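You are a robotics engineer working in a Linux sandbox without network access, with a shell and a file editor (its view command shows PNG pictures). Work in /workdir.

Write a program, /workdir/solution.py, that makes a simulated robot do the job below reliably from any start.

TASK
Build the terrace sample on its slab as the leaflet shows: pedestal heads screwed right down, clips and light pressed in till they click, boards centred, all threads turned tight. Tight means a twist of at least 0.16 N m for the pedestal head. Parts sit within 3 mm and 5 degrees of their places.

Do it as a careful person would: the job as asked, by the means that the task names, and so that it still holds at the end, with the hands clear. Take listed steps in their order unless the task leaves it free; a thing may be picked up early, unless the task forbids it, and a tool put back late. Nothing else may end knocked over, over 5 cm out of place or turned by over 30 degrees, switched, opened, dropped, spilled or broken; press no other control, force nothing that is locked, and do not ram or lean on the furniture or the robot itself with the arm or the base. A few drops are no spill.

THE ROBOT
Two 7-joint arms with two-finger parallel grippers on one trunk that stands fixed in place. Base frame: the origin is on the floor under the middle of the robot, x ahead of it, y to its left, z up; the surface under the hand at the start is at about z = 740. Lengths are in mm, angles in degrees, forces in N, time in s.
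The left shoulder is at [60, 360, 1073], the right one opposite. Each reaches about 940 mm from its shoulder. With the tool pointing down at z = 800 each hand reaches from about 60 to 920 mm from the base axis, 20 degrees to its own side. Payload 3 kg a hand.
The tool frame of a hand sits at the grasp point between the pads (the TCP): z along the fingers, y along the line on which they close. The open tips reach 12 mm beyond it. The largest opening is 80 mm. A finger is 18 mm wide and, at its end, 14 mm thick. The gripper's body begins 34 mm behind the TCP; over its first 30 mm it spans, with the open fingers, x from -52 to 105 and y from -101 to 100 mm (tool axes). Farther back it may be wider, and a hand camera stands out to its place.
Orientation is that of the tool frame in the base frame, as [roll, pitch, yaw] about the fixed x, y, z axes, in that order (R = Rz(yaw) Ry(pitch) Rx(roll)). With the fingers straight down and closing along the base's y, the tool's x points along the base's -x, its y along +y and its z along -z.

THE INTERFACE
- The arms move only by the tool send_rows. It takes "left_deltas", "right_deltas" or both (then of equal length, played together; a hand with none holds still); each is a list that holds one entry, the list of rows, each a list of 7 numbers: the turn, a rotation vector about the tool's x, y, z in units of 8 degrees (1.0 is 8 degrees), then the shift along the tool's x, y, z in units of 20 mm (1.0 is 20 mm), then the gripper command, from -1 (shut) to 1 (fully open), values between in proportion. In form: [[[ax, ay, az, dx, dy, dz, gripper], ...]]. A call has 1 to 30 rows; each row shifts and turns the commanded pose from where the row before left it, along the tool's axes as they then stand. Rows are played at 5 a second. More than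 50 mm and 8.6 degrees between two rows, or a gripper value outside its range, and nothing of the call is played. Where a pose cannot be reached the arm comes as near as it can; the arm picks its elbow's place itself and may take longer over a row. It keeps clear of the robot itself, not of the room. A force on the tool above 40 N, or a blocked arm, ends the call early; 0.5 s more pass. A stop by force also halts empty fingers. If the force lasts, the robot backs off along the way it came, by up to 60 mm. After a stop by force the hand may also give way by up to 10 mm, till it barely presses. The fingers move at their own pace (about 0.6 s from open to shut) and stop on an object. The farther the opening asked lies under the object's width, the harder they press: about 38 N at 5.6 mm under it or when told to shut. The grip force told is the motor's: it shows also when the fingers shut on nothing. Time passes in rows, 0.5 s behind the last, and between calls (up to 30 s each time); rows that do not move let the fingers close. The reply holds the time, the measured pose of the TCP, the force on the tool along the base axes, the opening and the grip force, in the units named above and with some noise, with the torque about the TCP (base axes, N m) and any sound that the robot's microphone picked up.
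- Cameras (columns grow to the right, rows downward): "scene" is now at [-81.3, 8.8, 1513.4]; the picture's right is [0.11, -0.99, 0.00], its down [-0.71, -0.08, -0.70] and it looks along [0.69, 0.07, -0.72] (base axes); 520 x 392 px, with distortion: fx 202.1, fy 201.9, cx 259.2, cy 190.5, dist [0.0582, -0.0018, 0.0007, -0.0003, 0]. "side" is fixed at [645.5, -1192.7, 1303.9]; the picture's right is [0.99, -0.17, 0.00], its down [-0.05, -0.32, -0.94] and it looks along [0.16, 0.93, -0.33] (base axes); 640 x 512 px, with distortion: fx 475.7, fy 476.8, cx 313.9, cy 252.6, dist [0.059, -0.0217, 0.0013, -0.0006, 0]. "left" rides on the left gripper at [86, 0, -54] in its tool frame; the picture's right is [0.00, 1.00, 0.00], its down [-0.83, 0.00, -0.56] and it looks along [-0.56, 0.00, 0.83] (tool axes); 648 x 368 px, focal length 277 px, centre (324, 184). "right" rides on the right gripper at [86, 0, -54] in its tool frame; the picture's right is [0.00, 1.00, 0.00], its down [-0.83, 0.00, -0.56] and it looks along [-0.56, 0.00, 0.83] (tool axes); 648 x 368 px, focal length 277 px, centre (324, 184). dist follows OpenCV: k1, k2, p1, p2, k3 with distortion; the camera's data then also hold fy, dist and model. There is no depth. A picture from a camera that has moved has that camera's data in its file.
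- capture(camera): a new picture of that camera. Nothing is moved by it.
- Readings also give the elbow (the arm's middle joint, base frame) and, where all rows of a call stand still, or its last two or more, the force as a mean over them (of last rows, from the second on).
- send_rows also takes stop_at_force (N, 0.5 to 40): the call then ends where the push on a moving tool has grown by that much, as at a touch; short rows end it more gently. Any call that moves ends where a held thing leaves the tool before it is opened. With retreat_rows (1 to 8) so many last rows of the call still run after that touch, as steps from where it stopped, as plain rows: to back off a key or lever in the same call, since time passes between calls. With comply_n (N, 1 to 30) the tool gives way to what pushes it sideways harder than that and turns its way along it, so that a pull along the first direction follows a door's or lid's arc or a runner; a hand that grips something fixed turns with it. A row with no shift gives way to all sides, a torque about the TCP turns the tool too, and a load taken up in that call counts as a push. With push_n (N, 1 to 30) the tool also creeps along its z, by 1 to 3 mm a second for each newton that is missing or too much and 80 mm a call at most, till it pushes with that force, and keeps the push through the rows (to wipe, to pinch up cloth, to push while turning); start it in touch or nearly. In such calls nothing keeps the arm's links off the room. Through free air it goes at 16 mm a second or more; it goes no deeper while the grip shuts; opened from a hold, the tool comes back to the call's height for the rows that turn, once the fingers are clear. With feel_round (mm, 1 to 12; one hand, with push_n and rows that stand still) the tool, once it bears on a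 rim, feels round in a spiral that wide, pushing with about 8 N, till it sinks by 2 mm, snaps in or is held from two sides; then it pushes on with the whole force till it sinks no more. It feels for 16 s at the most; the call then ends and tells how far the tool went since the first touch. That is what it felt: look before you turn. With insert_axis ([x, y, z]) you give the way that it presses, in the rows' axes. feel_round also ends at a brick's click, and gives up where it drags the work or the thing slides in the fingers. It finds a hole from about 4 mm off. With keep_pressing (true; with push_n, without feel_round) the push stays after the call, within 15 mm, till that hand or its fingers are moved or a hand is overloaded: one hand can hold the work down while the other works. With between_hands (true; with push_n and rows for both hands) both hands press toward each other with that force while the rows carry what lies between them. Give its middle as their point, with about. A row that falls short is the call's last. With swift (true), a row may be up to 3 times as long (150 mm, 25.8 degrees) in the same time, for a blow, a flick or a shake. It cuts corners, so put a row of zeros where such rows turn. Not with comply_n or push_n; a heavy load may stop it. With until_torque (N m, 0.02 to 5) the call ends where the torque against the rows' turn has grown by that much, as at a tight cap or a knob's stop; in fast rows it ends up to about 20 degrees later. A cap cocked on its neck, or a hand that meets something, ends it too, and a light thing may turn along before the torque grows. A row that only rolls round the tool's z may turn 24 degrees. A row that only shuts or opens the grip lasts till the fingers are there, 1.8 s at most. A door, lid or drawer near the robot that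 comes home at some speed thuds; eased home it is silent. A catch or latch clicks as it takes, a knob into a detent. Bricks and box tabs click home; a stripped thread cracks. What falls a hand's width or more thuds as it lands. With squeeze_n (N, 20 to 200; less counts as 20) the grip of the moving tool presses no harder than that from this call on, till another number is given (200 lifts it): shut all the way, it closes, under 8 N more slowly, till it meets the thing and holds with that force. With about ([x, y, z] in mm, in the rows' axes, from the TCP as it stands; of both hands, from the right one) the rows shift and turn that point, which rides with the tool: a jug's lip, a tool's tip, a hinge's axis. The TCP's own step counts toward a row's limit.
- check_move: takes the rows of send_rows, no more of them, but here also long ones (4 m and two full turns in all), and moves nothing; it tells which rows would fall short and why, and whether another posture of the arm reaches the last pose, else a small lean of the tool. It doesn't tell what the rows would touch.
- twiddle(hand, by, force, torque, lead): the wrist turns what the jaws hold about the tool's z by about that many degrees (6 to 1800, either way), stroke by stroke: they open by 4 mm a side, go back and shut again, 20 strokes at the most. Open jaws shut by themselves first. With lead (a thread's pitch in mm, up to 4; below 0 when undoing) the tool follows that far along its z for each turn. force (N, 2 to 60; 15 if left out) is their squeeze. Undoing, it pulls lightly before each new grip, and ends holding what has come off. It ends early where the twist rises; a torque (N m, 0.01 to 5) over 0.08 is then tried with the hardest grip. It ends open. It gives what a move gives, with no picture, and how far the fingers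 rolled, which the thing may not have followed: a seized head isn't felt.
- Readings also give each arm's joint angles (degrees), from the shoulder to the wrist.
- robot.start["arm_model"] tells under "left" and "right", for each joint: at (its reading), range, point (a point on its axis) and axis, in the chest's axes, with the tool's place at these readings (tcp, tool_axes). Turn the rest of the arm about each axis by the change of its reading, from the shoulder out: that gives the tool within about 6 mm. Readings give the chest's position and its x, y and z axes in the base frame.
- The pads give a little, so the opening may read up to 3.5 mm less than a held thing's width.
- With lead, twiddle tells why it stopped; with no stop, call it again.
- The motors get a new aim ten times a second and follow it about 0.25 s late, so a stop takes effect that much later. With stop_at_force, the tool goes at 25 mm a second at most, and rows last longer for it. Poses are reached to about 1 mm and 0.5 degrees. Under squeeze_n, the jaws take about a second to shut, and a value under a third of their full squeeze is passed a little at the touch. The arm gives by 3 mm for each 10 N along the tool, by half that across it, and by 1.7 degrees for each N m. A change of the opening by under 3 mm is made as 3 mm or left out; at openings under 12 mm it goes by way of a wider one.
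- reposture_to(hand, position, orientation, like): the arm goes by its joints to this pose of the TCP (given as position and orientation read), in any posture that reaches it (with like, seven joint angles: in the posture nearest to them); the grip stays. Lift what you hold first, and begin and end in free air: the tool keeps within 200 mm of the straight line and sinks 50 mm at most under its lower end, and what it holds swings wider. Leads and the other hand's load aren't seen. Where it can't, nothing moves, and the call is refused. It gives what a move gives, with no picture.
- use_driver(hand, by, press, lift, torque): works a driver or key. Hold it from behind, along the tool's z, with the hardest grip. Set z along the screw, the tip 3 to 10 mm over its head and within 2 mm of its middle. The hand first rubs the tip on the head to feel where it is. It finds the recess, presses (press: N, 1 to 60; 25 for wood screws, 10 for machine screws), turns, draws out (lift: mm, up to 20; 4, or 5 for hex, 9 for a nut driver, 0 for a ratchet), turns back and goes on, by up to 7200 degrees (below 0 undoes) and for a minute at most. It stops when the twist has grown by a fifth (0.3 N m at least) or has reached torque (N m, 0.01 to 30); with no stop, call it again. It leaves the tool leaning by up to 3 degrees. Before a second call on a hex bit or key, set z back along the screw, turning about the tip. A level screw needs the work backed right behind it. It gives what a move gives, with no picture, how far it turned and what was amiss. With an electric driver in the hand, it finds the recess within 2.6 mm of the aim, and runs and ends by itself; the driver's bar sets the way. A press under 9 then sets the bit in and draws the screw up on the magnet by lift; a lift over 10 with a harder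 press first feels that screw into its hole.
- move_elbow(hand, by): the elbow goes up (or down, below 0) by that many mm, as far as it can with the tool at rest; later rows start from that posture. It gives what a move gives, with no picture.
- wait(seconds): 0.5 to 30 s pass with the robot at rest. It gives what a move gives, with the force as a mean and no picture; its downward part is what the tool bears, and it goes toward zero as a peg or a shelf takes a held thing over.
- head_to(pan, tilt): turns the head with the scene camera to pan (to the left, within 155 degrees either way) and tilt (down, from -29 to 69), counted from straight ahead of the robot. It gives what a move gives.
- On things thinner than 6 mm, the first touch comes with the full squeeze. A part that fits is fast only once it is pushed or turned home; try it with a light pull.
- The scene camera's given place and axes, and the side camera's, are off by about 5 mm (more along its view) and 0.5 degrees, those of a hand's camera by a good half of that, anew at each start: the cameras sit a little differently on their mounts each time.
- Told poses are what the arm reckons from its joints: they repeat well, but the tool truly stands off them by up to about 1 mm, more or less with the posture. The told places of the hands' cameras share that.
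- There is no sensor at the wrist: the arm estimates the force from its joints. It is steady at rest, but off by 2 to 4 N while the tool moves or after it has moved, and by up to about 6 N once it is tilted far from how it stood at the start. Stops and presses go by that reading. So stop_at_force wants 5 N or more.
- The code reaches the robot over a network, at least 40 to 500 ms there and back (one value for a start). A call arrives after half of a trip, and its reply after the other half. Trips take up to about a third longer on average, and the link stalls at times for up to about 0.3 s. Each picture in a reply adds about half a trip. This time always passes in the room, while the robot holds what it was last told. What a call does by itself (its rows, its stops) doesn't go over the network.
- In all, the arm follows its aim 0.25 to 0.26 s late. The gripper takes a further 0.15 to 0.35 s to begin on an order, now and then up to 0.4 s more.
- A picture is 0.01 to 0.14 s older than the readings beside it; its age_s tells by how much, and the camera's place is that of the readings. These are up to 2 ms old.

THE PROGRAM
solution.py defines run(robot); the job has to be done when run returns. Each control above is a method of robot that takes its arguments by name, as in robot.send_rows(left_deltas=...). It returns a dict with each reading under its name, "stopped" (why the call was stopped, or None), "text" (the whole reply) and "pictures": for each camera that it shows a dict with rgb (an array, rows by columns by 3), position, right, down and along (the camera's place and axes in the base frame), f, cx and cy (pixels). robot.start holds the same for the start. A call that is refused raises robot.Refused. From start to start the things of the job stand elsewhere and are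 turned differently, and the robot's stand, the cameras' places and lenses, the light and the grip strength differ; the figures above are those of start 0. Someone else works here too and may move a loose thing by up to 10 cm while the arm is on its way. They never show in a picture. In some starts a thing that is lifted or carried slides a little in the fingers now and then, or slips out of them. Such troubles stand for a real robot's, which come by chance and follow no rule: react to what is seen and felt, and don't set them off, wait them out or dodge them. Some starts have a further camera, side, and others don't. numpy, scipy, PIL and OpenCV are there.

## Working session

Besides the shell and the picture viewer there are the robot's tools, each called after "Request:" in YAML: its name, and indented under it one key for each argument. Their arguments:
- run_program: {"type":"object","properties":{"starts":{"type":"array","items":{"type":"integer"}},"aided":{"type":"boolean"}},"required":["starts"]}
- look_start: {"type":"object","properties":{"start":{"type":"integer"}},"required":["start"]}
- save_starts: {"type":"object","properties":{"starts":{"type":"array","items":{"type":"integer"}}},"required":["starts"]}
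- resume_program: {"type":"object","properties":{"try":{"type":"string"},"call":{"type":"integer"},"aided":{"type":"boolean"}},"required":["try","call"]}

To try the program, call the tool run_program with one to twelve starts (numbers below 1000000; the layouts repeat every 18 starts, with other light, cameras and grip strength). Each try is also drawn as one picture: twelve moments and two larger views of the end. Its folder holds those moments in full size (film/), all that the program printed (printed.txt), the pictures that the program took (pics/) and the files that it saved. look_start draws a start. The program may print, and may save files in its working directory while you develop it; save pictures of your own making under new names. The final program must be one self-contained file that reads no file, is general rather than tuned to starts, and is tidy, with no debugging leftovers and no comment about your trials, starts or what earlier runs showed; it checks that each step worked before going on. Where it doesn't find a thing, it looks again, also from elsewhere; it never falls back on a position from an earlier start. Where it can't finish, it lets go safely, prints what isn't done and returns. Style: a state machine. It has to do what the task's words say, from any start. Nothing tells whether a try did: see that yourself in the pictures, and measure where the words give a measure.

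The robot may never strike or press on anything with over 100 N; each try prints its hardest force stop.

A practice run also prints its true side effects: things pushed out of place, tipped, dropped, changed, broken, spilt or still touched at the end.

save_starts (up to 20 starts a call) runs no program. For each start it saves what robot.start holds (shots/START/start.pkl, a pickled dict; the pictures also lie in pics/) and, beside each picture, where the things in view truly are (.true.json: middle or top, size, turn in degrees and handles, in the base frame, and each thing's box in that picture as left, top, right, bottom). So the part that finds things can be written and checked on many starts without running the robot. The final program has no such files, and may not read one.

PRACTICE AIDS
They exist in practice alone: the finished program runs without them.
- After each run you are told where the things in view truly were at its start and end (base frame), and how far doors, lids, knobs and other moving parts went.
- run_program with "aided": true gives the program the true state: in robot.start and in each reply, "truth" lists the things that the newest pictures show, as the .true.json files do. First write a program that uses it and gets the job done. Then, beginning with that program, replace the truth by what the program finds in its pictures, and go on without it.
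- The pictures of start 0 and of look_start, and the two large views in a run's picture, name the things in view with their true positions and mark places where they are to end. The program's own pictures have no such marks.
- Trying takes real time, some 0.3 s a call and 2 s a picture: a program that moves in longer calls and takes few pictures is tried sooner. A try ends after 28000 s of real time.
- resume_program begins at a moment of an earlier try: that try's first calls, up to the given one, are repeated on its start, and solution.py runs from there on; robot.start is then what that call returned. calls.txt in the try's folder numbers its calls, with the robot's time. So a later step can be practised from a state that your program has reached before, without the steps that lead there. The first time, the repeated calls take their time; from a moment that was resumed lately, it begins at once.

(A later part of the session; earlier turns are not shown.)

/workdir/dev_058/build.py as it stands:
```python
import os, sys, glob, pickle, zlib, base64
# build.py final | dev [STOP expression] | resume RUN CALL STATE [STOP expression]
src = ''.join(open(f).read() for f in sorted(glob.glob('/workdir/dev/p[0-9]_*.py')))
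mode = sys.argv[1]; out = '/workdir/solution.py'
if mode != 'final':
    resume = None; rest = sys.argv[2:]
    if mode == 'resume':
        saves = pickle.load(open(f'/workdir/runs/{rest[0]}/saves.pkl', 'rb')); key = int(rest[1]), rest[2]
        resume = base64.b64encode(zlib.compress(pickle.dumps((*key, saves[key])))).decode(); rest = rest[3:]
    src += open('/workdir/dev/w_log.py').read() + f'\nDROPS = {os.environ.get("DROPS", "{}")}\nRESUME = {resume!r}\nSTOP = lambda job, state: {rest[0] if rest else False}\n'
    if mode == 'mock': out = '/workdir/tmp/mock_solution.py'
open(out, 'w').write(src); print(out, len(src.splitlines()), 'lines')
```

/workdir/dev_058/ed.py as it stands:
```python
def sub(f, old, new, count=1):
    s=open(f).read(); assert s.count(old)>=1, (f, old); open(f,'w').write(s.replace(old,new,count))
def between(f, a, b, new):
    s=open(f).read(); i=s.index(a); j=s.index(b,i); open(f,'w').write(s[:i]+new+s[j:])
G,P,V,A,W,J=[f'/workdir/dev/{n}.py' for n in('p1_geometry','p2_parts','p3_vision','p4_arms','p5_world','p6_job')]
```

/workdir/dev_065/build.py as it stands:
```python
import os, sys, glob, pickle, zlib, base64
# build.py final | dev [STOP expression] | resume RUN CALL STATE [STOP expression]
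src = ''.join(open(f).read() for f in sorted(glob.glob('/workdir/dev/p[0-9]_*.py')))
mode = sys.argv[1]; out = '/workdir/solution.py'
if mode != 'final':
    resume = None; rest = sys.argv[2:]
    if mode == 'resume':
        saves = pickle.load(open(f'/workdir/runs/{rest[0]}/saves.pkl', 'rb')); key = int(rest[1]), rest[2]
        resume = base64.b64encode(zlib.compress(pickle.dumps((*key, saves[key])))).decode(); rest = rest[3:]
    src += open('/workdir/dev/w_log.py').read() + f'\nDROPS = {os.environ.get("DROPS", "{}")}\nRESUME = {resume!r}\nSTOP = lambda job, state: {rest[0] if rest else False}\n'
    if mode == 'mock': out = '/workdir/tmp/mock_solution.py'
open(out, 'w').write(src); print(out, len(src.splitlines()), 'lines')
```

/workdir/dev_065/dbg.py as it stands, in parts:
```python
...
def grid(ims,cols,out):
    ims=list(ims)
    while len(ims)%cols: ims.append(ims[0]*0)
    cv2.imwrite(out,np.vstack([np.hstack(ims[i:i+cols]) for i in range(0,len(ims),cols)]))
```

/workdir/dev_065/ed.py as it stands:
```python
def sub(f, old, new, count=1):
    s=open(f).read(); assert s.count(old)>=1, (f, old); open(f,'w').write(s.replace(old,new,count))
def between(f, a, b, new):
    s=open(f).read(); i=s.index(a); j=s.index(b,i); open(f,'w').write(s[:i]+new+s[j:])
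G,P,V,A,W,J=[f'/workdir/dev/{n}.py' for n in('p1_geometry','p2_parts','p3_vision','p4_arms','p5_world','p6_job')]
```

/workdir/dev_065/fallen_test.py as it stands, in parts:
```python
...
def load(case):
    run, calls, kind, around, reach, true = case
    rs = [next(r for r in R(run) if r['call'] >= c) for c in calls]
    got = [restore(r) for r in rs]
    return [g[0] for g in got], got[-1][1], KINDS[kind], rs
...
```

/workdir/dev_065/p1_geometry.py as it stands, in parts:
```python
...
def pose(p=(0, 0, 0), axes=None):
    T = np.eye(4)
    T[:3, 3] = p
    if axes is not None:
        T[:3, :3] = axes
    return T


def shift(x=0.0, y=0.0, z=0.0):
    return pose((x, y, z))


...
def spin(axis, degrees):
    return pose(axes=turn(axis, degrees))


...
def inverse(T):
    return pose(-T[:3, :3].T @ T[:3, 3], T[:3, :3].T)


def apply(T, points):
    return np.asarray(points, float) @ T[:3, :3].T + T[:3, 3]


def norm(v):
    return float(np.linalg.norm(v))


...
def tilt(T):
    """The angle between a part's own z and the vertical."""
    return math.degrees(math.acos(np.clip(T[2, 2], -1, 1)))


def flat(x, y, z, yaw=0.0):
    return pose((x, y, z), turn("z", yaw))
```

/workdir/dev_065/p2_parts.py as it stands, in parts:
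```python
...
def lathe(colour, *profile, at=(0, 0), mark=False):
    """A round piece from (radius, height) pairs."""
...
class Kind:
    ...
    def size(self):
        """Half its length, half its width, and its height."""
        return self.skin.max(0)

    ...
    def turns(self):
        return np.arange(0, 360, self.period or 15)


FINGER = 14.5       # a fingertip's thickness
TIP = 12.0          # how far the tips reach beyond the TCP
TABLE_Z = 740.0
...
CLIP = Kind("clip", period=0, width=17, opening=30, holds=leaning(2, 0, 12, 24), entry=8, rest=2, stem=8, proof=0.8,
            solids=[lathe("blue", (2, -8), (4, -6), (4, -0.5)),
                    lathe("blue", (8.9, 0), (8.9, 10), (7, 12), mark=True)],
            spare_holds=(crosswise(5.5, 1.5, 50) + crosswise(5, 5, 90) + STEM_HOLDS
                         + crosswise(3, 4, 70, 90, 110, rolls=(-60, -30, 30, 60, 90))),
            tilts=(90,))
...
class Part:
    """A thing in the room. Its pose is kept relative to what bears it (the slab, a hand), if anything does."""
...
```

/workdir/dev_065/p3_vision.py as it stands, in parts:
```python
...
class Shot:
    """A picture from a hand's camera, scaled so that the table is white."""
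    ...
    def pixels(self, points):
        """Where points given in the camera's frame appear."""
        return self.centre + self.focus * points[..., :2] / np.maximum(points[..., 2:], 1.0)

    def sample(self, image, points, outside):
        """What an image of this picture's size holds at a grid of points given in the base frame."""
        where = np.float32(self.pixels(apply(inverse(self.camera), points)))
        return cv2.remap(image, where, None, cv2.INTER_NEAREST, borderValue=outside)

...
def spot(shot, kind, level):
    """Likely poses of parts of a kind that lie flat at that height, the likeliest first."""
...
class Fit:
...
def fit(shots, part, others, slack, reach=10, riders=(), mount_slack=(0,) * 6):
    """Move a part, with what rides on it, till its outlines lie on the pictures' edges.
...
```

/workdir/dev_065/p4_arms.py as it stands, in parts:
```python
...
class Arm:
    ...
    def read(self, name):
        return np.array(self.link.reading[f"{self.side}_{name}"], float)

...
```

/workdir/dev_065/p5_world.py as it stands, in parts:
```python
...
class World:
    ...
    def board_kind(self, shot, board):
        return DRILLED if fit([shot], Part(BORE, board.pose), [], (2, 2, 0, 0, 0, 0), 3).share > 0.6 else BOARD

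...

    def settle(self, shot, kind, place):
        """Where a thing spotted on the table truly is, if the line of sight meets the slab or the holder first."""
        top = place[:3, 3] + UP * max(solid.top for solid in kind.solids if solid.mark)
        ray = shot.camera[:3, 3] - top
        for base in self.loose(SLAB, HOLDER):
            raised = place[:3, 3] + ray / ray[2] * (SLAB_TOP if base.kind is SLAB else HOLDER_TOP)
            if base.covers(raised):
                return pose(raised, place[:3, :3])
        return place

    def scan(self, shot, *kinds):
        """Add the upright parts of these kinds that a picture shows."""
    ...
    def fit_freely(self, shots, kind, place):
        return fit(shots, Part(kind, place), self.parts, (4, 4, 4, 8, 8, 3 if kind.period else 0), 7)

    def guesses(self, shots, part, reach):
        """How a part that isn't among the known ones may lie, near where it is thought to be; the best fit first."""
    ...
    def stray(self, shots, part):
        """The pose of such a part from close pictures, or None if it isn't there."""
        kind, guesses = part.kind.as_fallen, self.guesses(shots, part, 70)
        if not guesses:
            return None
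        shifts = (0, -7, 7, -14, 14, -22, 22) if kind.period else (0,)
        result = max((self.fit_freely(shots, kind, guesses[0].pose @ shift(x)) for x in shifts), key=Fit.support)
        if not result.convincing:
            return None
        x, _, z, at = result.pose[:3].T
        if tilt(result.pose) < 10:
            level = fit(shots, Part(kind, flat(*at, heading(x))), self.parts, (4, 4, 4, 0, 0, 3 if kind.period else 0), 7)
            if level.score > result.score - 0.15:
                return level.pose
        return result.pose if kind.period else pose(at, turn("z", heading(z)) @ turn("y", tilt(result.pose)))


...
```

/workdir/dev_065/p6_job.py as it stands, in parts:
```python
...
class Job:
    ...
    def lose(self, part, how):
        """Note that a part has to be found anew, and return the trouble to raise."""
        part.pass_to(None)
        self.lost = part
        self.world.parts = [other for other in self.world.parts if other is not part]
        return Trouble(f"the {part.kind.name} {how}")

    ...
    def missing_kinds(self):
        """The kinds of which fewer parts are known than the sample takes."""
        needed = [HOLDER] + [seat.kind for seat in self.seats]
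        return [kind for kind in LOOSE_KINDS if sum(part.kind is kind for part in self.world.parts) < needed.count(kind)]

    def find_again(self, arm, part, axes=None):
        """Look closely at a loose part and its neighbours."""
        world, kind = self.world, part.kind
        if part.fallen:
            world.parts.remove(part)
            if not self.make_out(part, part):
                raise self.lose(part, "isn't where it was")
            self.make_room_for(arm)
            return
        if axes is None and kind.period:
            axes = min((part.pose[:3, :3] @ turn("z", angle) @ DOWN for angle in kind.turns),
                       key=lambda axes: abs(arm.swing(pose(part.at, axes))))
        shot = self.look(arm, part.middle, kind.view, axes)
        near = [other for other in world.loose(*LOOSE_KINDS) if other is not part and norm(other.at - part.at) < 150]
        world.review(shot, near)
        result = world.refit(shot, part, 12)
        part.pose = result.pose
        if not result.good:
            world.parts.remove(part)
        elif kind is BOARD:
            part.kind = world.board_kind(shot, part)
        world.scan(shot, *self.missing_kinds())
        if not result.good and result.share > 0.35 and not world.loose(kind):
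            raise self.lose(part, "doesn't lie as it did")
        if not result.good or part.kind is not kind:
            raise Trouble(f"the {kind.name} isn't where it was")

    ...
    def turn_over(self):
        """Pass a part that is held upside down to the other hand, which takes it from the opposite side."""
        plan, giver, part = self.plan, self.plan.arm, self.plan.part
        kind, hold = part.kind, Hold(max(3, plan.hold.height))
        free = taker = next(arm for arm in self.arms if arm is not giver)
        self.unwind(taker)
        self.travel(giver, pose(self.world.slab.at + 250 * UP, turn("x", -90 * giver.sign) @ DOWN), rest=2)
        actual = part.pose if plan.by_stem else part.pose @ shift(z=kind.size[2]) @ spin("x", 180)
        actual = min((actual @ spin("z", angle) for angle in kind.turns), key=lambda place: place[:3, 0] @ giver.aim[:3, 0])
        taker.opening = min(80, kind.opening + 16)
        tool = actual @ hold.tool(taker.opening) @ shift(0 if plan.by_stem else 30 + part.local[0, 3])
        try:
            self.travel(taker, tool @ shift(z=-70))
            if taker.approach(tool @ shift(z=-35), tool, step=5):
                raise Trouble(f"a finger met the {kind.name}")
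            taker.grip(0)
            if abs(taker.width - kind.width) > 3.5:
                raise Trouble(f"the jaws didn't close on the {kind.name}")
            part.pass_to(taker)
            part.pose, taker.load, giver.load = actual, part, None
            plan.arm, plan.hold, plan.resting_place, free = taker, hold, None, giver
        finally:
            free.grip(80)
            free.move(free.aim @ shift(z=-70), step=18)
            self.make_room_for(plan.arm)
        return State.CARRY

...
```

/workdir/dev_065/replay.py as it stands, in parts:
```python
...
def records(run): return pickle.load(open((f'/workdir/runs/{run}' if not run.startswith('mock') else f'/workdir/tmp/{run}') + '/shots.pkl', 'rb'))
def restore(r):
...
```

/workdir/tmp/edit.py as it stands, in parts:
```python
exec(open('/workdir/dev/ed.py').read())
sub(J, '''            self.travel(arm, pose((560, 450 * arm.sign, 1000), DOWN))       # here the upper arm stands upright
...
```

View /workdir/tmp/v.png

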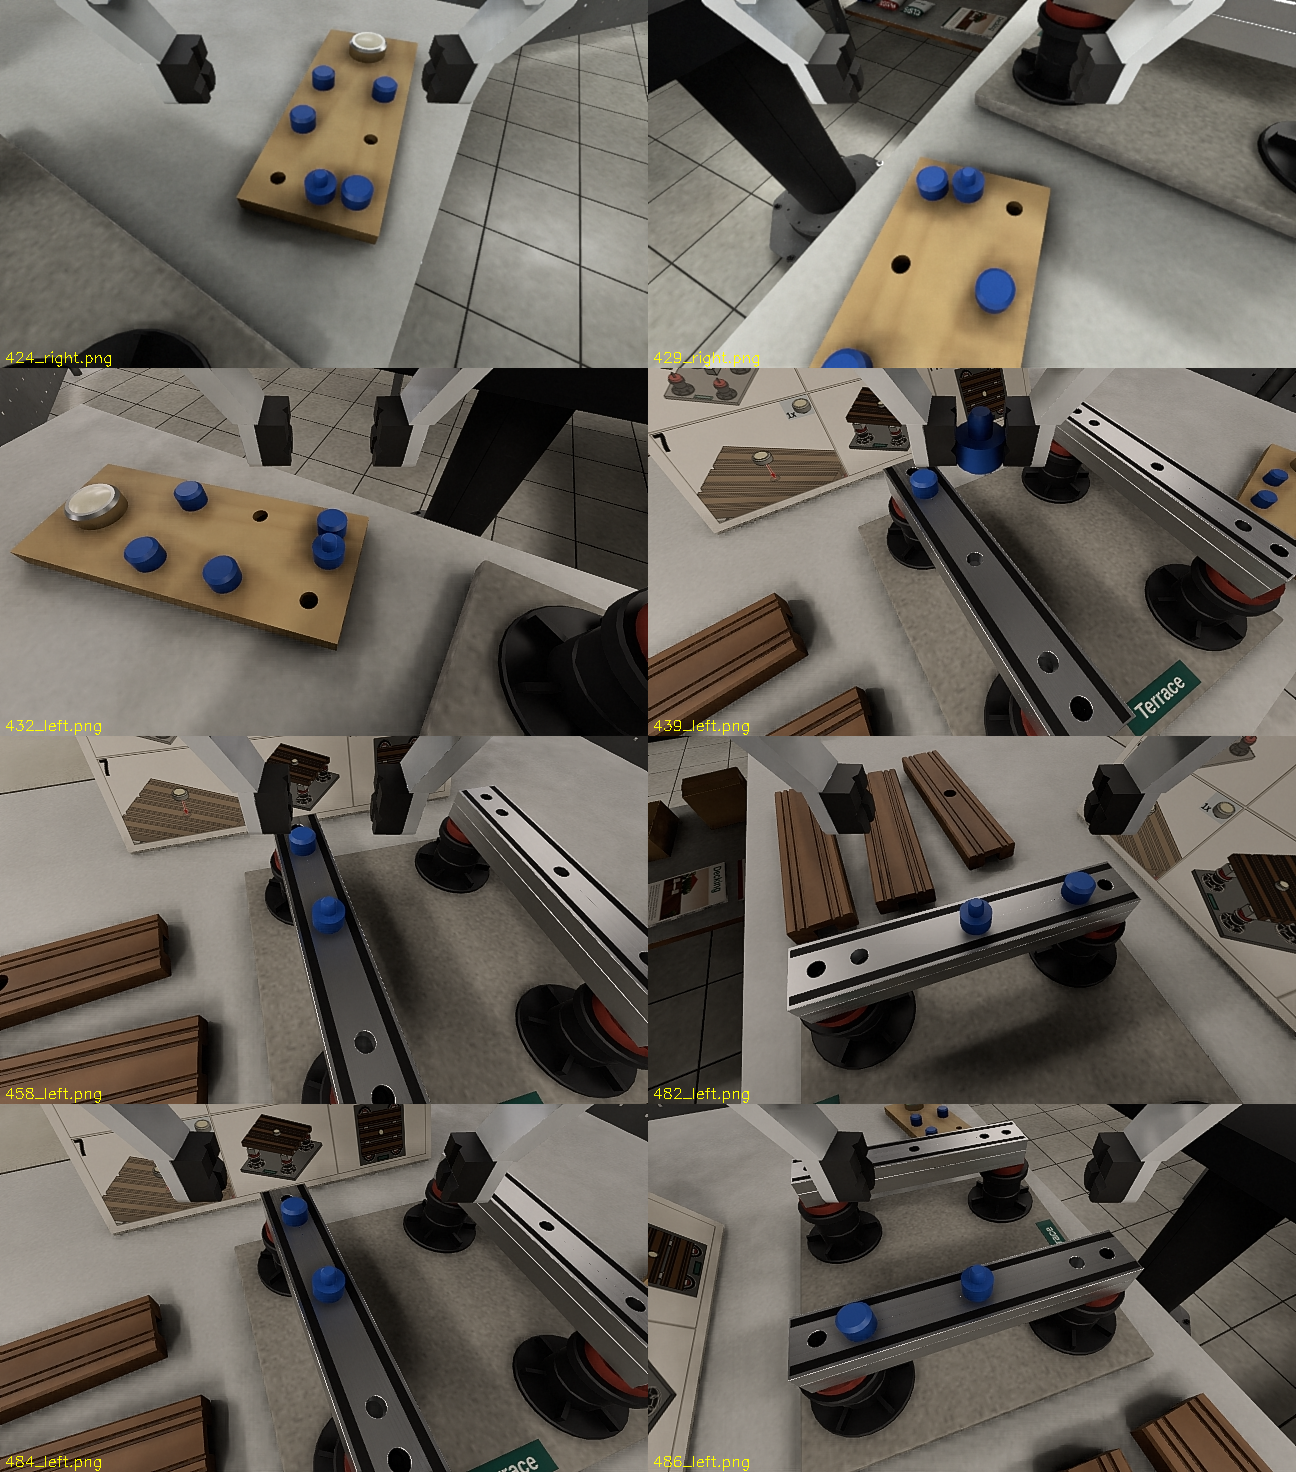

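```bash
cd /workdir && cat dev/p3_vision.py; cat dev/fallen_test.py dev/picload.py; wc -l dev/fallen_cases.txt
```

```text
# ---------------------------------------------------------------- seeing

CAMERA = np.array([86.0, 0.0, -54.0])       # a hand camera's place and line of sight in the tool frame
SIGHT = np.array([-0.5613, 0.0, 0.8277])

# For each colour: the mix of red, green and blue that drops across its outline, and the least drop that counts.
CONTRAST = {"dark": ((-1 / 3, -1 / 3, -1 / 3), 0.10), "strip": ((-1 / 3, -1 / 3, -1 / 3), 0.08),
            "edge": ((1 / 3, 1 / 3, 1 / 3), 0.06), "lens": ((1 / 3, 1 / 3, 1 / 3), 0.08),
            "red": ((0.93, -1.07, -0.07), 0.08), "blue": ((-0.57, -0.57, 0.93), 0.10), "yellow": ((0, 1, -1), 0.15),
            "green": ((-1, 1, 0), 0.07), "wood": ((0.9, -0.1, -1.1), 0.05), "tan": ((1, 0, -1), 0.08),
            "steel": ((-1, 0, 1), 0.06), "black": ((-1 / 3, -1 / 3, -1 / 3), 0.035)}
# Red less green and green less blue, over the brightness.
HUES = {"grey": (0, 0), "red": (0.85, 0.1), "blue": (-0.33, -0.7), "yellow": (0.18, 0.68), "green": (-0.35, 0.03),
        "wood": (0.27, 0.19), "tan": (0.15, 0.26)}
UNDECIDED = 0.4     # what a hidden pixel counts for


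class Shot:
    """A picture from a hand's camera, scaled so that the table is white."""

    def __init__(self, picture, mount=np.eye(4)):
        rgb = picture["rgb"].astype(np.float32)
        light = rgb.mean(2)
        grey = np.ptp(rgb, axis=2) < 0.28 * light
        grey &= light >= np.median(light[grey])
        self.rgb = rgb / np.median(rgb[grey], axis=0)
        axes = np.column_stack([picture["right"], picture["down"], picture["along"]])
        self.told = pose(picture["position"], Rotation.from_matrix(axes).as_matrix())
        self.camera = self.told @ mount
        self.focus, self.centre = picture["f"], np.array([picture["cx"], picture["cy"]]) - 0.5
        self.fingers = []       # the hand's own fingers, which hide things
        self.contrasts = {}

    def pixels(self, points):
        """Where points given in the camera's frame appear."""
        return self.centre + self.focus * points[..., :2] / np.maximum(points[..., 2:], 1.0)

    def sample(self, image, points, outside):
        """What an image of this picture's size holds at a grid of points given in the base frame."""
        where = np.float32(self.pixels(apply(inverse(self.camera), points)))
        return cv2.remap(image, where, None, cv2.INTER_NEAREST, borderValue=outside)

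    def contrast(self, colour):
        if colour not in self.contrasts:
            self.contrasts[colour] = self.rgb @ np.float32(CONTRAST[colour][0])
        return self.contrasts[colour]

    def mask(self, colour):
        """How much each pixel looks like that colour, from 0 to 1."""
        rgb = cv2.GaussianBlur(self.rgb, (0, 0), 0.7)
        light = rgb.mean(2)
        hue = -np.diff(rgb, axis=2) / (light[..., None] + 0.1)
        nearest = np.argmin([((hue - centre) ** 2).sum(2) for centre in HUES.values()], axis=0)
        named = {name: nearest == index for index, name in enumerate(HUES)}
        if colour == "strip":
            around = cv2.morphologyEx(light, cv2.MORPH_CLOSE, np.ones((11, 11)))
            return np.float32(np.clip((0.86 - light / (around + 0.05)) / 0.25, 0, 1) * named["grey"])
        if colour == "lens":
            around = cv2.morphologyEx(light, cv2.MORPH_OPEN, np.ones((41, 41)))
            return np.float32((light > 1.2 * around) & (light > 0.75) & named["grey"])
        if colour == "black":
            around = cv2.medianBlur(np.uint8(np.clip(light * 128, 0, 255)), 45) / 128
            return np.float32(np.clip((0.55 - light / (around + 0.02)) / 0.2, 0, 1) * named["grey"])
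        if colour == "dark":
            return np.float32(np.clip((0.68 - light) / 0.2, 0, 1) * named["grey"])
        return np.float32(named[colour])


def spot(shot, kind, level):
    """Likely poses of parts of a kind that lie flat at that height, the likeliest first."""
    grain, corner, size = 2.0, np.array([380.0, -660.0]), (350, 660)
    marks = [solid for solid in kind.solids if solid.mark]
    ground = np.stack(np.meshgrid(*(corner[k] + grain * np.arange(size[k]) for k in (0, 1)), indexing="ij"), -1)
    half = int(max(np.linalg.norm(solid.points[:, :2], axis=1).max() for solid in marks) / grain) + 6

    def draw(canvas, points, value):
        cv2.fillConvexPoly(canvas, cv2.convexHull(np.int32(16 * points[:, ::-1])), value, shift=4)

    plans = {}
    for solid in marks:
        if solid.colour not in plans:
            heights = np.full((*size, 1), level + solid.top)
            where = np.float32(shot.pixels(apply(inverse(shot.camera), np.dstack([ground, heights]))))
            plans[solid.colour] = cv2.remap(shot.mask(solid.colour), where[..., 0], where[..., 1], cv2.INTER_LINEAR)
    yaws = np.arange(-kind.period / 2, kind.period / 2, 3.0) if kind.period else [0.0]
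    best, best_yaw = np.zeros(size, np.float32), np.zeros(size)
    for yaw in yaws:
        score = 0
        for colour, plan in plans.items():
            inside = np.zeros((2 * half + 1, 2 * half + 1), np.float32)
            for solid in marks:
                if solid.colour == colour:
                    draw(inside, (solid.points @ turn("z", yaw).T)[:, :2] / grain + half, 1)
            around = cv2.dilate(inside, np.ones((9, 9))) - inside
            score += cv2.filter2D(plan, -1, inside / inside.sum() - 0.6 * around / around.sum()) / len(plans)
        best_yaw[score > best] = yaw
        best = np.maximum(best, score)
    found = []
    while best.max() > 0.35 and len(found) < 14:
        index = np.unravel_index(best.argmax(), size)
        found.append(flat(*ground[index], level, best_yaw[index]))
        draw(best, (apply(found[-1], 1.3 * np.vstack([m.points for m in marks]))[:, :2] - corner) / grain, 0)
    return found


def outline(shot, points):
    """Evenly spaced points on the outline of a convex piece (camera frame), with their pixels and outward normals."""
    pixels = shot.pixels(points)
    hull = cv2.convexHull(np.float32(pixels), returnPoints=False)[:, 0]
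    hull = np.append(hull, hull[0])
    sides = np.diff(pixels[hull], axis=0)
    lengths = np.linalg.norm(sides, axis=1) + 1e-9
    ends = np.append(0, np.cumsum(lengths))
    steps = np.linspace(0, ends[-1], int(np.clip(ends[-1] / 3.5, 12, 1200)), endpoint=False)
    side = np.searchsorted(ends, steps, "right") - 1
    share = ((steps - ends[side]) / lengths[side])[:, None]
    first, second = points[hull[side]], points[hull[side + 1]]
    share = share * first[:, 2:] / (share * first[:, 2:] + (1 - share) * second[:, 2:])
    samples = first + share * (second - first)
    return samples, shot.pixels(samples), sides[side, ::-1] * (1, -1) / lengths[side, None]


def visible_outlines(shot, camera, sought, others):
    """The outlines of the sought parts that nothing hides, as (colour, points in the base frame, pixels, normals)."""
    pieces = []
    for index, (solids, place) in enumerate(sought + others + shot.fingers):
        eye = apply(inverse(place), camera[:3, 3])[2]
        pieces += [(place[2, 3] + abs(eye) - abs(eye - solid.top), apply(place, solid.points), solid.colour,
                    index < len(sought)) for solid in solids]
    pieces = [piece[1:] for piece in sorted(pieces, key=lambda piece: piece[0])]
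    height, width = shot.rgb.shape[:2]
    front = np.full((height, width), -1, np.int16)
    drawn, to_camera = [], inverse(camera)
    for index, (points, colour, wanted) in enumerate(pieces):
        points = apply(to_camera, points)
        points = points[points[:, 2] > 20]
        if len(points) > 3:
            cv2.fillConvexPoly(front, cv2.convexHull(np.int32(16 * shot.pixels(points))), index, shift=4)
            if wanted and colour:
                drawn.append((index, colour, points))
    colours = np.array([colour or "" for _, colour, _ in pieces] + [""])
    for index, colour, points in drawn:
        samples, pixels, normals = outline(shot, points)
        keep = ((pixels > 5) & (pixels < (width - 6, height - 6))).all(1)
        samples, pixels, normals = samples[keep], pixels[keep], normals[keep]
        inside, outside = (front[tuple(np.rint(pixels + step * normals).astype(int).T[::-1])] for step in (-1, 3))
        keep = (inside == index) & (outside < index) & (colours[outside] != colour)
        if keep.any():
            yield colour, apply(camera, samples[keep]), pixels[keep], normals[keep]


def find_edges(shot, colour, pixels, normals, reach):
    """The offsets along the normals to the strongest nearby edge of that colour, and where there is one."""
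    image = shot.contrast(colour)
    steps = np.arange(-reach - 2, reach + 2.01, 0.5)
    profile = 0
    for aside in (-1, 0, 1):
        where = np.float32((pixels + aside * normals[:, ::-1] * (-1, 1))[:, None] + steps[:, None] * normals[:, None])
        profile += cv2.remap(image, where[..., 0], where[..., 1], cv2.INTER_LINEAR, borderMode=cv2.BORDER_REPLICATE) / 3
    smooth = (profile[:, :-2] + profile[:, 1:-1] + profile[:, 2:]) / 3
    drop = smooth[:, :-4] - smooth[:, 4:]
    if colour in ("edge", "lens"):
        drop = abs(drop)
    before, here, after, steps = drop[:, :-2], drop[:, 1:-1], drop[:, 2:], steps[4:-4]
    peaks = here * (here >= before) * (here > after)
    best = np.arange(len(pixels)), np.argmax(peaks * np.exp(-0.5 * (steps / (reach + 1)) ** 2), axis=1)
    bend = np.minimum(before[best] - 2 * here[best] + after[best], -1e-6)
    return steps[best[1]] + 0.25 * (before[best] - after[best]) / bend, peaks[best] > CONTRAST[colour][1]


def match_outlines(shot, camera, sought, others, reach):
    """The visible outline points, the edge pixels found for them, their normals, and which of them have an edge."""
    rows = [np.zeros((0, 8))]
    for colour, points, pixels, normals in visible_outlines(shot, camera, sought, others):
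        offsets, seen = find_edges(shot, colour, pixels, normals, max(2, round(reach)))
        rows.append(np.column_stack([points, pixels + (offsets * seen)[:, None] * normals, normals, seen]))
    points, edges, normals, seen = np.hsplit(np.vstack(rows), (3, 5, 7))
    return points, edges, normals, seen[:, 0] > 0


@dataclass
class Fit:
    kind: Kind
    pose: np.ndarray
    mount: np.ndarray           # the correction found for the camera's place
    expected: int               # how many outline points should show
    count: int = 0              # how many of them lie on an edge
    lengthwise: float = 0.0     # the share on an edge among those that fix the part along its length

    @property
    def share(self):
        return self.count / max(self.expected, 1)

    @property
    def score(self):
        return self.share + self.lengthwise

    def support(self):
        """For choosing among poses: like the score, but it counts for less if little of the part would show."""
        return self.score * self.expected / (self.expected + 10)

    @property
    def good(self):
        return self.share > self.kind.proof and self.lengthwise > 0.35 and self.count >= 10

    @property
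    def convincing(self):
        """Good enough to believe in a part that wasn't known to be there."""
        return self.good and self.score > (1.6 if self.kind is JOIST else 1.1) and (self.count > 60 or not self.kind.period)


def fit(shots, part, others, slack, reach=10, riders=(), mount_slack=(0,) * 6):
    """Move a part, with what rides on it, till its outlines lie on the pictures' edges.

    slack: how far it may be off along and about its own axes. mount_slack: the same for the camera on its hand.
    """
    start = part.pose
    members = [(member.kind.solids, inverse(start) @ member.pose) for member in (part, *riders)]
    others = [(other.kind.solids, other.pose) for other in others if other is not part and other not in riders]
    slack = np.array([*slack, *mount_slack], float)
    free = np.eye(12)[slack > 0] * slack
    x = np.zeros(12)

    def misses(x):
        """How far each outline point lies from its edge, along the normal and along the outline."""
        gaps = np.vstack([shot.pixels(apply(inverse(shot.camera @ twist(x[6:])) @ start @ twist(x[:6]), points)) - edges
                          for shot, points, edges in matches])
        return (gaps * normals).sum(1), (gaps * normals[:, ::-1] * (-1, 1)).sum(1)

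    for reach in (reach, 0.6 * reach, 0.35 * reach, 2, 2):
        place, matches, normals, seen = start @ twist(x[:6]), [], [], []
        sought = [(solids, place @ local) for solids, local in members]
        for shot in shots:
            points, edges, outward, found = match_outlines(shot, shot.camera @ twist(x[6:]), sought, others, reach)
            matches.append((shot, apply(inverse(place), points), edges))
            normals.append(outward)
            seen.append(found)
        normals, seen = np.vstack(normals), np.concatenate(seen)
        if seen.sum() < 6:
            return Fit(part.kind, start, np.eye(4), len(seen))
        for _ in range(2):
            miss = misses(x)[0]
            slopes = np.column_stack([(misses(x + 1e-3 * step)[0] - miss) * 1e3 for step in free])
            weighted = slopes.T * seen * 150 / (seen.sum() + 50) / (1 + (miss / max(0.5, reach / 4)) ** 2)
            pull = x[slack > 0] / slack[slack > 0]
            x = x - np.linalg.solve(weighted @ slopes + np.eye(len(free)), weighted @ miss + pull) @ free
    on_edge = seen & (abs(misses(x)[0]) < 1.2)
    across, along = np.subtract(misses(x + np.eye(12)[0]), misses(x)) ** 2
    fixing = across / (across + along + 1e-9) > 0.3
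    lengthwise = (on_edge & fixing).sum() / max(fixing.sum(), 4)
    return Fit(part.kind, start @ twist(x[:6]), twist(x[6:]), len(seen), int(on_edge.sum()), lengthwise)


def evidence(shot, colour, parts, table):
    """How much each pixel speaks for an unknown thing of that colour. Where known things may hide one, it is undecided."""
    alike, tall = np.zeros((2, *shot.rgb.shape[:2]), np.float32)
    for solids, place in [(part.kind.solids, part.pose) for part in parts] + shot.fingers:
        for solid in solids:
            points = apply(inverse(shot.camera) @ place, solid.points)
            if (points[:, 2] > 20).sum() > 3:
                hull = cv2.convexHull(np.int32(shot.pixels(points[points[:, 2] > 20])))
                if place[2, 3] + solid.top > table + 30:
                    cv2.fillConvexPoly(tall, hull, UNDECIDED)
                if (solid.colour or "dark") == colour and (solid.colour or place[2, 3] > table + 30):
                    cv2.fillConvexPoly(alike, hull, 1 - UNDECIDED)
    values = np.maximum(shot.mask(colour) * (1 - cv2.dilate(alike, np.ones((7, 7)))), tall)
    return np.pad(cv2.GaussianBlur(values, (0, 0), 1.2), 1, constant_values=UNDECIDED)


def guess_poses(shots, maps, kind, colour, around, reach):
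    """Poses near a place, however tilted, in which a part fills out what the maps show; the likeliest first.

    Many random poses are each improved by random steps, which get smaller from round to round.
    """
    def cover(points):
        for shot, values in zip(shots, maps):
            pixels = np.rint(shot.pixels(apply(inverse(shot.camera), points))).astype(int) + 1
            yield values[pixels[..., 1].clip(0, values.shape[0] - 1), pixels[..., 0].clip(0, values.shape[1] - 1)]

    def in_range(points):
        near = (abs(points - around) < (reach, reach, 130)).all(-1)
        return near & (points[..., 0] > TABLE_X[0]) & (points[..., 0] < TABLE_X[1])

    chance, tries, steps = np.random.default_rng(0), 200, 10
    model = np.vstack([solid.points for solid in kind.solids if solid.colour == colour])
    centre, extent = model.mean(0), np.ptp(model, axis=0).clip(15)
    model = chance.choice(model, 80) - centre
    model = np.vstack([model, model * (1 + 12 / extent)])
    cloud = around + chance.uniform((-reach, -reach, 0), (reach, reach, 130), (200000, 3))
    odds = np.prod(list(cover(cloud)), axis=0, dtype=float) ** 3 * in_range(cloud) + 1e-12
    middles = chance.choice(cloud, tries, p=odds / odds.sum())
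    flattest = 170 if centre[2] < -3 else 0     # what is under a part shows only when that is upside down
    steepest = 180 if kind.tilts else 45 if kind.period else 90
    angles = chance.uniform((0, flattest, 0), (360, steepest, 360), (tries, 3))
    turns = Rotation.from_euler("ZYZ", angles, degrees=True).as_matrix()
    for spread in np.geomspace(1, 0.06, 24):
        moves = chance.normal(size=(2, tries, steps, 3)) * spread * chance.random((2, tries, steps, 1))
        moves[:, :, 0] = 0
        middles = middles[:, None] + (moves[0] * extent / 2) @ turns.transpose(0, 2, 1)
        turns = turns[:, None] @ Rotation.from_rotvec(moves[1].reshape(-1, 3)).as_matrix().reshape(tries, steps, 3, 3)
        points = middles[:, :, None] + model @ turns.transpose(0, 1, 3, 2)
        inner, outer = np.mean(list(cover(points)), axis=0).reshape(tries, steps, 2, -1).mean(3).transpose(2, 0, 1)
        sunk = (around[2] - points[:, :, :80, 2].min(2)).clip(0)
        tilts = np.degrees(np.arccos(turns[..., 2, 2].clip(-1, 1)))
        barred = ~in_range(middles) | (tilts < flattest) | (tilts > steepest)
        scores = inner - 0.5 * outer - 0.02 * sunk - barred
        best = np.arange(tries), scores.argmax(1)
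        middles, turns, scores = middles[best], turns[best], scores[best]
    found = []
    for index in np.argsort(-scores):
        place = pose(middles[index], turns[index]) @ pose(-centre)
        if scores[index] > 0.25 and all(norm((place - other)[:3, 2:] * (20, 1)) > 12 for other in found):
            found.append(place)
    return found
exec(open('/workdir/dev/replay.py').read())
from functools import lru_cache
DEBUG = len(sys.argv) > 1
R = lru_cache(None)(records)
CASES = eval(open('/workdir/dev/fallen_cases.txt').read())
def load(case):
    run, calls, kind, around, reach, true = case
    rs = [next(r for r in R(run) if r['call'] >= c) for c in calls]
    got = [restore(r) for r in rs]
    return [g[0] for g in got], got[-1][1], KINDS[kind], rs
if 'fallen_test' in sys.argv[0]:
    pick = [int(a) for a in sys.argv[1:]] or range(len(CASES)); ims = []
    for i in pick:
        case = CASES[i]; shots, w, kind, rs = load(case); t = time.time()
        part = Part(kind, flat(*case[3], w.table)); place = w.stray(shots, part) if case[4] < 100 else None
        if case[4] >= 100:
            g = w.guesses(shots, part, 190); print(i, kind.name, 'far', [np.int32(q.middle).tolist() for k, q in enumerate(g) if all(norm(q.middle - o.middle) > 45 for o in g[:k])][:4], 'true', case[5]); continue
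        if place is None: print(i, kind.name, 'NONE', 'true', case[5], '%.1fs' % (time.time() - t)); continue
        part.pose = place; s = part.skin; r = fit(shots, part, w.parts, (0.01,) * 3 + (0,) * 3, 2)
        print(i, kind.name, (s.max(0) + s.min(0)) / 2, 'tilt %.0f' % tilt(place), 'low %.1f' % (s[:, 2].min() - w.table), 'share %.2f' % r.share, 'true', case[5], '%.1fs' % (time.time() - t))
        for sh in shots[:3]:
            im = draw_fit(sh, [part], scale=1); u, v = sh.pixels(apply(inverse(sh.camera), part.middle)); H, W = im.shape[:2]
            u, v = W - u, H - v; h = 40 if kind.size[0] < 12 else 70 if kind.size[0] < 50 else 150
            ims.append(cv2.resize(cv2.getRectSubPix(im, (2 * h, 2 * h), (float(u), float(v))), (140, 140)))
    if ims: grid(ims, 9, '/workdir/tmp/v.png')
exec(open('/workdir/dev/jobload.py').read())
import json
def shot_of(run,name,arm,width):
    j=json.load(open(f'/workdir/runs/{run}/pics/{name}.json')); j['rgb']=cv2.imread(f'/workdir/runs/{run}/pics/{name}.png')[...,::-1]
    shot=Shot(j,arm.mount)
    fingers = [block(None, xs, ys, -zs) for xs, ys, zs in gripper_boxes(width)[FINGER_BOXES]]
    shot.tool=shot.told @ inverse(arm.camera_seat)
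    shot.fingers = [(fingers, shot.tool @ pose(axes=DOWN))]
    return shot
def draw(shot,parts,others):
    im=np.uint8(np.clip(shot.rgb*170,0,255))[...,::-1]; im=cv2.resize(im,None,fx=1.2,fy=1.2)
    for c,p,px,n in visible_outlines(shot,shot.camera,[(q.kind.solids,q.pose) for q in parts],[(q.kind.solids,q.pose) for q in others]):
        for u in px: cv2.circle(im,tuple(np.int32(u*1.2+.5)),1,(0,255,0),-1)
    return im
24 dev/fallen_cases.txt
```

```bash
cd /workdir && cat dev/replay.py | head -40; grep -n -i "clip" dev/fallen_cases.txt; grep -h "tilt 1[678]" runs/0*/log.txt | grep clip | cut -c1-120 | head
```

```text
"""helpers to replay recorded shots: exec this file"""
import glob, pickle, sys, time
exec(''.join(open(f).read() for f in sorted(glob.glob('/workdir/dev/p[1-5]_*.py'))) + open('/workdir/dev/dbg.py').read())
np.set_printoptions(precision=1, suppress=True, linewidth=200)
KINDS = {k.name: k for k in (SLAB, BORE, *LOOSE_KINDS)}
class Hand:
    pass
def records(run): return pickle.load(open((f'/workdir/runs/{run}' if not run.startswith('mock') else f'/workdir/tmp/{run}') + '/shots.pkl', 'rb'))
def restore(r):
    pic = dict(r['pic']); pic['rgb'] = cv2.imdecode(np.frombuffer(pic['rgb'], np.uint8), 1)
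    sh = Shot(pic, r['mount']); sh.raw = pic['rgb']; sh.fingers = [([block(None, b[0], b[1], -b[2]) for b in gripper_boxes(r['width'])[:8]], r['tool'] @ pose(axes=DOWN))]
    w = World(); w.table = r['table']; arm = Arm.__new__(Arm); arm.__class__ = type('A', (Arm,), dict(pose=r['tool']))
    for name, P, b in r['parts']:
        p = Part(KINDS[name], P); w.parts.append(p)
        if name == 'slab': w.slab = p
        if b: p.pass_to(arm if b == 'arm' else w.slab)
    return sh, w, (w.parts[r['part']] if r['part'] is not None else None)
def by_call(run, call): return next(r for r in records(run) if r['call'] >= call)
8: ('014_start9', (314, 316, 318), 'clip', (632, -111), 190, (672, -82, 90)),
9: ('014_start9', (320, 322, 324), 'clip', (672, -82), 60, (672, -82, 90)),
21: ('021_start9', (659, 661, 663), 'clip', (704, -101), 60, (704, -101, 180)),
22: ('021_start9', (585, 587, 589), 'clip', (730, -72), 60, (730, -72, 90)),
23: ('021_start9', (320, 322, 324), 'clip', (664, -156), 60, (664, -156, 53)),
[311] t594 FIND_FALLEN>CHOOSE cpu1.9 clip [672.3 -82.1 753.1] err [111.6 118.3  -3.2] tilt 174.5/0 | slab [694.5  62.4 7
[400] t783 FIND_FALLEN>CHOOSE cpu17.1 clip [ 664.9 -344.7  751.5] err [-0.1  0.2 -0.6] tilt 178.6/180 | slab [694.7  63.
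[462] t863 SIGHT>GRASP cpu2.4 clip [ 665.  -344.9  751.6] err [ -43.1 -486.9  -87.5] tilt 179.2/0
[481] t900 SIGHT>GRASP cpu2.2 clip [ 665.2 -345.1  751.9] err [ 0.2 -0.1 -0.1] tilt 179.7/180
[572] t1096 SIGHT>RECOVER cpu2.6 clip [ 692.4 -144.9  751.9] err [ 0.4  0.  -0.1] tilt 179.5/180
[581] t1129 SIGHT>GRASP cpu2.6 clip [ 692.6 -144.8  751.9] err [ 0.5  0.1 -0.2] tilt 178.7/180
[600] t1170 SIGHT>RECOVER cpu2.6 clip [ 745.6 -144.3  752. ] err [-0.4 -0.3  0. ] tilt 179.2/180
[608] t1206 SIGHT>GRASP cpu2.6 clip [ 745.5 -144.4  751.8] err [-0.5 -0.4 -0.3] tilt 179.5/180
[442] t847 FIND_FALLEN>CHOOSE cpu3.7 clip [617.1 -72.4 751.9] err [ 0.2  0.6 -0.1] tilt 178.8/180 | slab [679.6  77.6 73
[454] t888 SIGHT>GRASP cpu2.8 clip [617.3 -72.1 751.6] err [ 0.3  0.8 -0.4] tilt 179.3/180
```

```bash
cd /workdir && cat > tmp/shade.py <<'EOF'
exec(open('/workdir/dev/replay.py').read())
import json, os
gridp = np.array([[(r*math.cos(a), r*math.sin(a), 12) for a in np.arange(16)*np.pi/8] for r in (1.5, 3, 4.5)])
def feat(sh, place):
    v = sh.sample(cv2.GaussianBlur(sh.rgb.mean(2), (0,0), 0.7), apply(place, gridp), outside=0)
    return v.std()/max(v.mean(),1e-6) if v.all() else None
def crop(sh, place):
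    u, v = sh.pixels(apply(inverse(sh.camera), apply(place,(0,0,12))))
    return cv2.resize(cv2.getRectSubPix(np.uint8(np.clip(sh.rgb*200,0,255))[...,::-1].copy(), (50, 50), (float(u), float(v))), (100, 100))
up, down = [], []
for d in sorted(glob.glob('/workdir/runs/0[345]*/shots.pkl')):
    run = d.split('/')[-2]
    try: rs = records(run)
    except Exception: continue
    n = 0
    for r in rs:
        if r['state'] not in ('SIGHT', 'CHECK', 'FIND_FALLEN') or r['part'] is None or r['parts'][r['part']][0] != 'clip': continue
        P = r['parts'][r['part']][1]; t = tilt(P)
        if 10 < t < 170: continue
        if t < 10:
            n += 1
            if n % 3: continue
        sh, w, part = restore(r)
        res = fit([sh], part, w.parts, (3,3,0.1,0,0,0), 6)
        if not res.good: continue
        place = flat(*res.pose[:3,3] - (0,0,12*(t>90)))
        f = feat(sh, place)
        if f is not None and norm(sh.camera[:3,3]-place[:3,3]) < 230: (up if t < 10 else down).append((f, run, r['call'], crop(sh, place)))
for f in sorted(glob.glob('/workdir/runs/065_start288/pics/*.png')):
    n = int(os.path.basename(f).split('_')[0])
    if not (424 <= n <= 432 or 458 <= n <= 490): continue
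    j = json.load(open(f[:-3]+'json')); j['rgb'] = cv2.imread(f)[...,::-1]; sh = Shot(j)
    if n < 435: guess = min(spot(sh, CLIP, 752), key=lambda p: norm(p[:2,3]-(582,-146)))
    else: guess = flat(698,139,835.7)
    res = fit([sh], Part(CLIP, guess), [], (5,5,0.1,0,0,0), 10)
    if norm(sh.camera[:3,3]-res.pose[:3,3]) < 230: down.append((feat(sh, res.pose), '288', n, crop(sh, res.pose)))
up.sort(key=lambda a: -a[0]); down.sort(key=lambda a: a[0])
print(len(up), np.percentile([a[0] for a in up], (50, 90, 99, 100))*100, [(round(float(a[0]),3), a[1], a[2]) for a in up[:8]])
print(len(down), [(round(float(a[0]),3), a[1][:3], a[2]) for a in down])
grid([a[3] for a in up[:14]] + [a[3] for a in down[:28]], 14, '/workdir/tmp/v.png')
EOF
python3 tmp/shade.py
```

```text
129 [1.3 1.9 2.4 2.7] [(0.027, '040_start238', 459), (0.024, '040_start239', 360), (0.023, '040_start238', 434), (0.022, '047_start260', 404), (0.022, '047_start260', 475), (0.021, '047_start263', 416), (0.02, '038_start202', 397), (0.019, '052_start256', 408)]
9 [(0.174, '288', 486), (0.208, '288', 484), (0.208, '288', 458), (0.225, '288', 488), (0.232, '288', 429), (0.24, '288', 426), (0.262, '288', 424), (0.269, '288', 432), (0.41, '288', 482)]
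```

View /workdir/tmp/v.png

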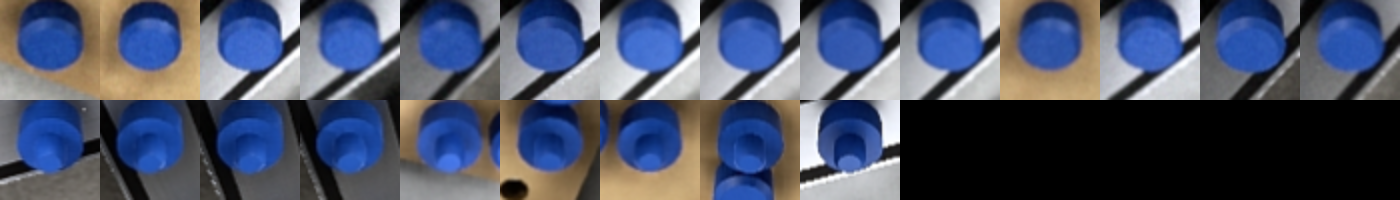

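```bash
cd /workdir && python3 - <<'EOF'
exec(open('/workdir/dev/ed.py').read())
sub(P, '''        return np.arange(0, 360, self.period or 15)
''', '''        return np.arange(0, 360, self.period or 15)

    def turned_over(self, place):
        return place @ shift(z=self.size[2]) @ spin("x", 180)
''')
sub(J, 'part.pose @ shift(z=kind.size[2]) @ spin("x", 180)', 'kind.turned_over(part.pose)')
sub(W, '''    def settle(self, shot, kind, place):''', '''    def shows_stem(self, shot, place):
        """Whether a clip with an upright one's outline is upside down: its stem then shades what is else an even top."""
        top = np.array([lathe(None, (radius, CLIP.size[2])).points for radius in (3, 4.5)])
        light = shot.sample(cv2.GaussianBlur(shot.rgb.mean(2), (0, 0), 0.7), apply(place, top), outside=0)
        return light.std() >= 0.08 * light.mean()

    def settle(self, shot, kind, place):''')
sub(W, '''        shifts = (0, -7, 7, -14, 14, -22, 22) if kind.period else (0,)
        result = max((self.fit_freely(shots, kind, guesses[0].pose @ shift(x)) for x in shifts), key=Fit.support)
''', '''        place = guesses[0].pose
        if kind is CLIP and abs(place[2, 2]) > 0.8:
            upright = place if place[2, 2] > 0 else kind.turned_over(place)
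            place = kind.turned_over(upright) if all(self.shows_stem(shot, upright) for shot in shots) else upright
        shifts = (0, -7, 7, -14, 14, -22, 22) if kind.period else (0,)
        result = max((self.fit_freely(shots, kind, place @ shift(x)) for x in shifts), key=Fit.support)
''')
sub(J, '''            part.kind = world.board_kind(shot, part)
        world.scan(shot, *self.missing_kinds())
''', '''            part.kind = world.board_kind(shot, part)
        elif kind is CLIP and world.shows_stem(shot, part.pose):
            raise self.lose(part, "stands upside down")
        world.scan(shot, *self.missing_kinds())
''')
EOF
python3 dev/fallen_test.py 8 20 21 22 2>&1 | tail; python3 dev/build.py dev
```

```text
8 clip [672.8 -81.1 748.2] tilt 84 low -0.9 share 0.86 true (672, -82, 90) 2.3s
Traceback (most recent call last):
  File "/workdir/dev/fallen_test.py", line 14, in <module>
    case = CASES[i]; shots, w, kind, rs = load(case); t = time.time()
                                          ~~~~^^^^^^
  File "/workdir/dev/fallen_test.py", line 8, in load
    rs = [next(r for r in R(run) if r['call'] >= c) for c in calls]
                          ~^^^^^
  File "<string>", line 8, in records
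FileNotFoundError: [Errno 2] No such file or directory: '/workdir/runs/021_start9/shots.pkl'
/workdir/solution.py 2113 lines
```

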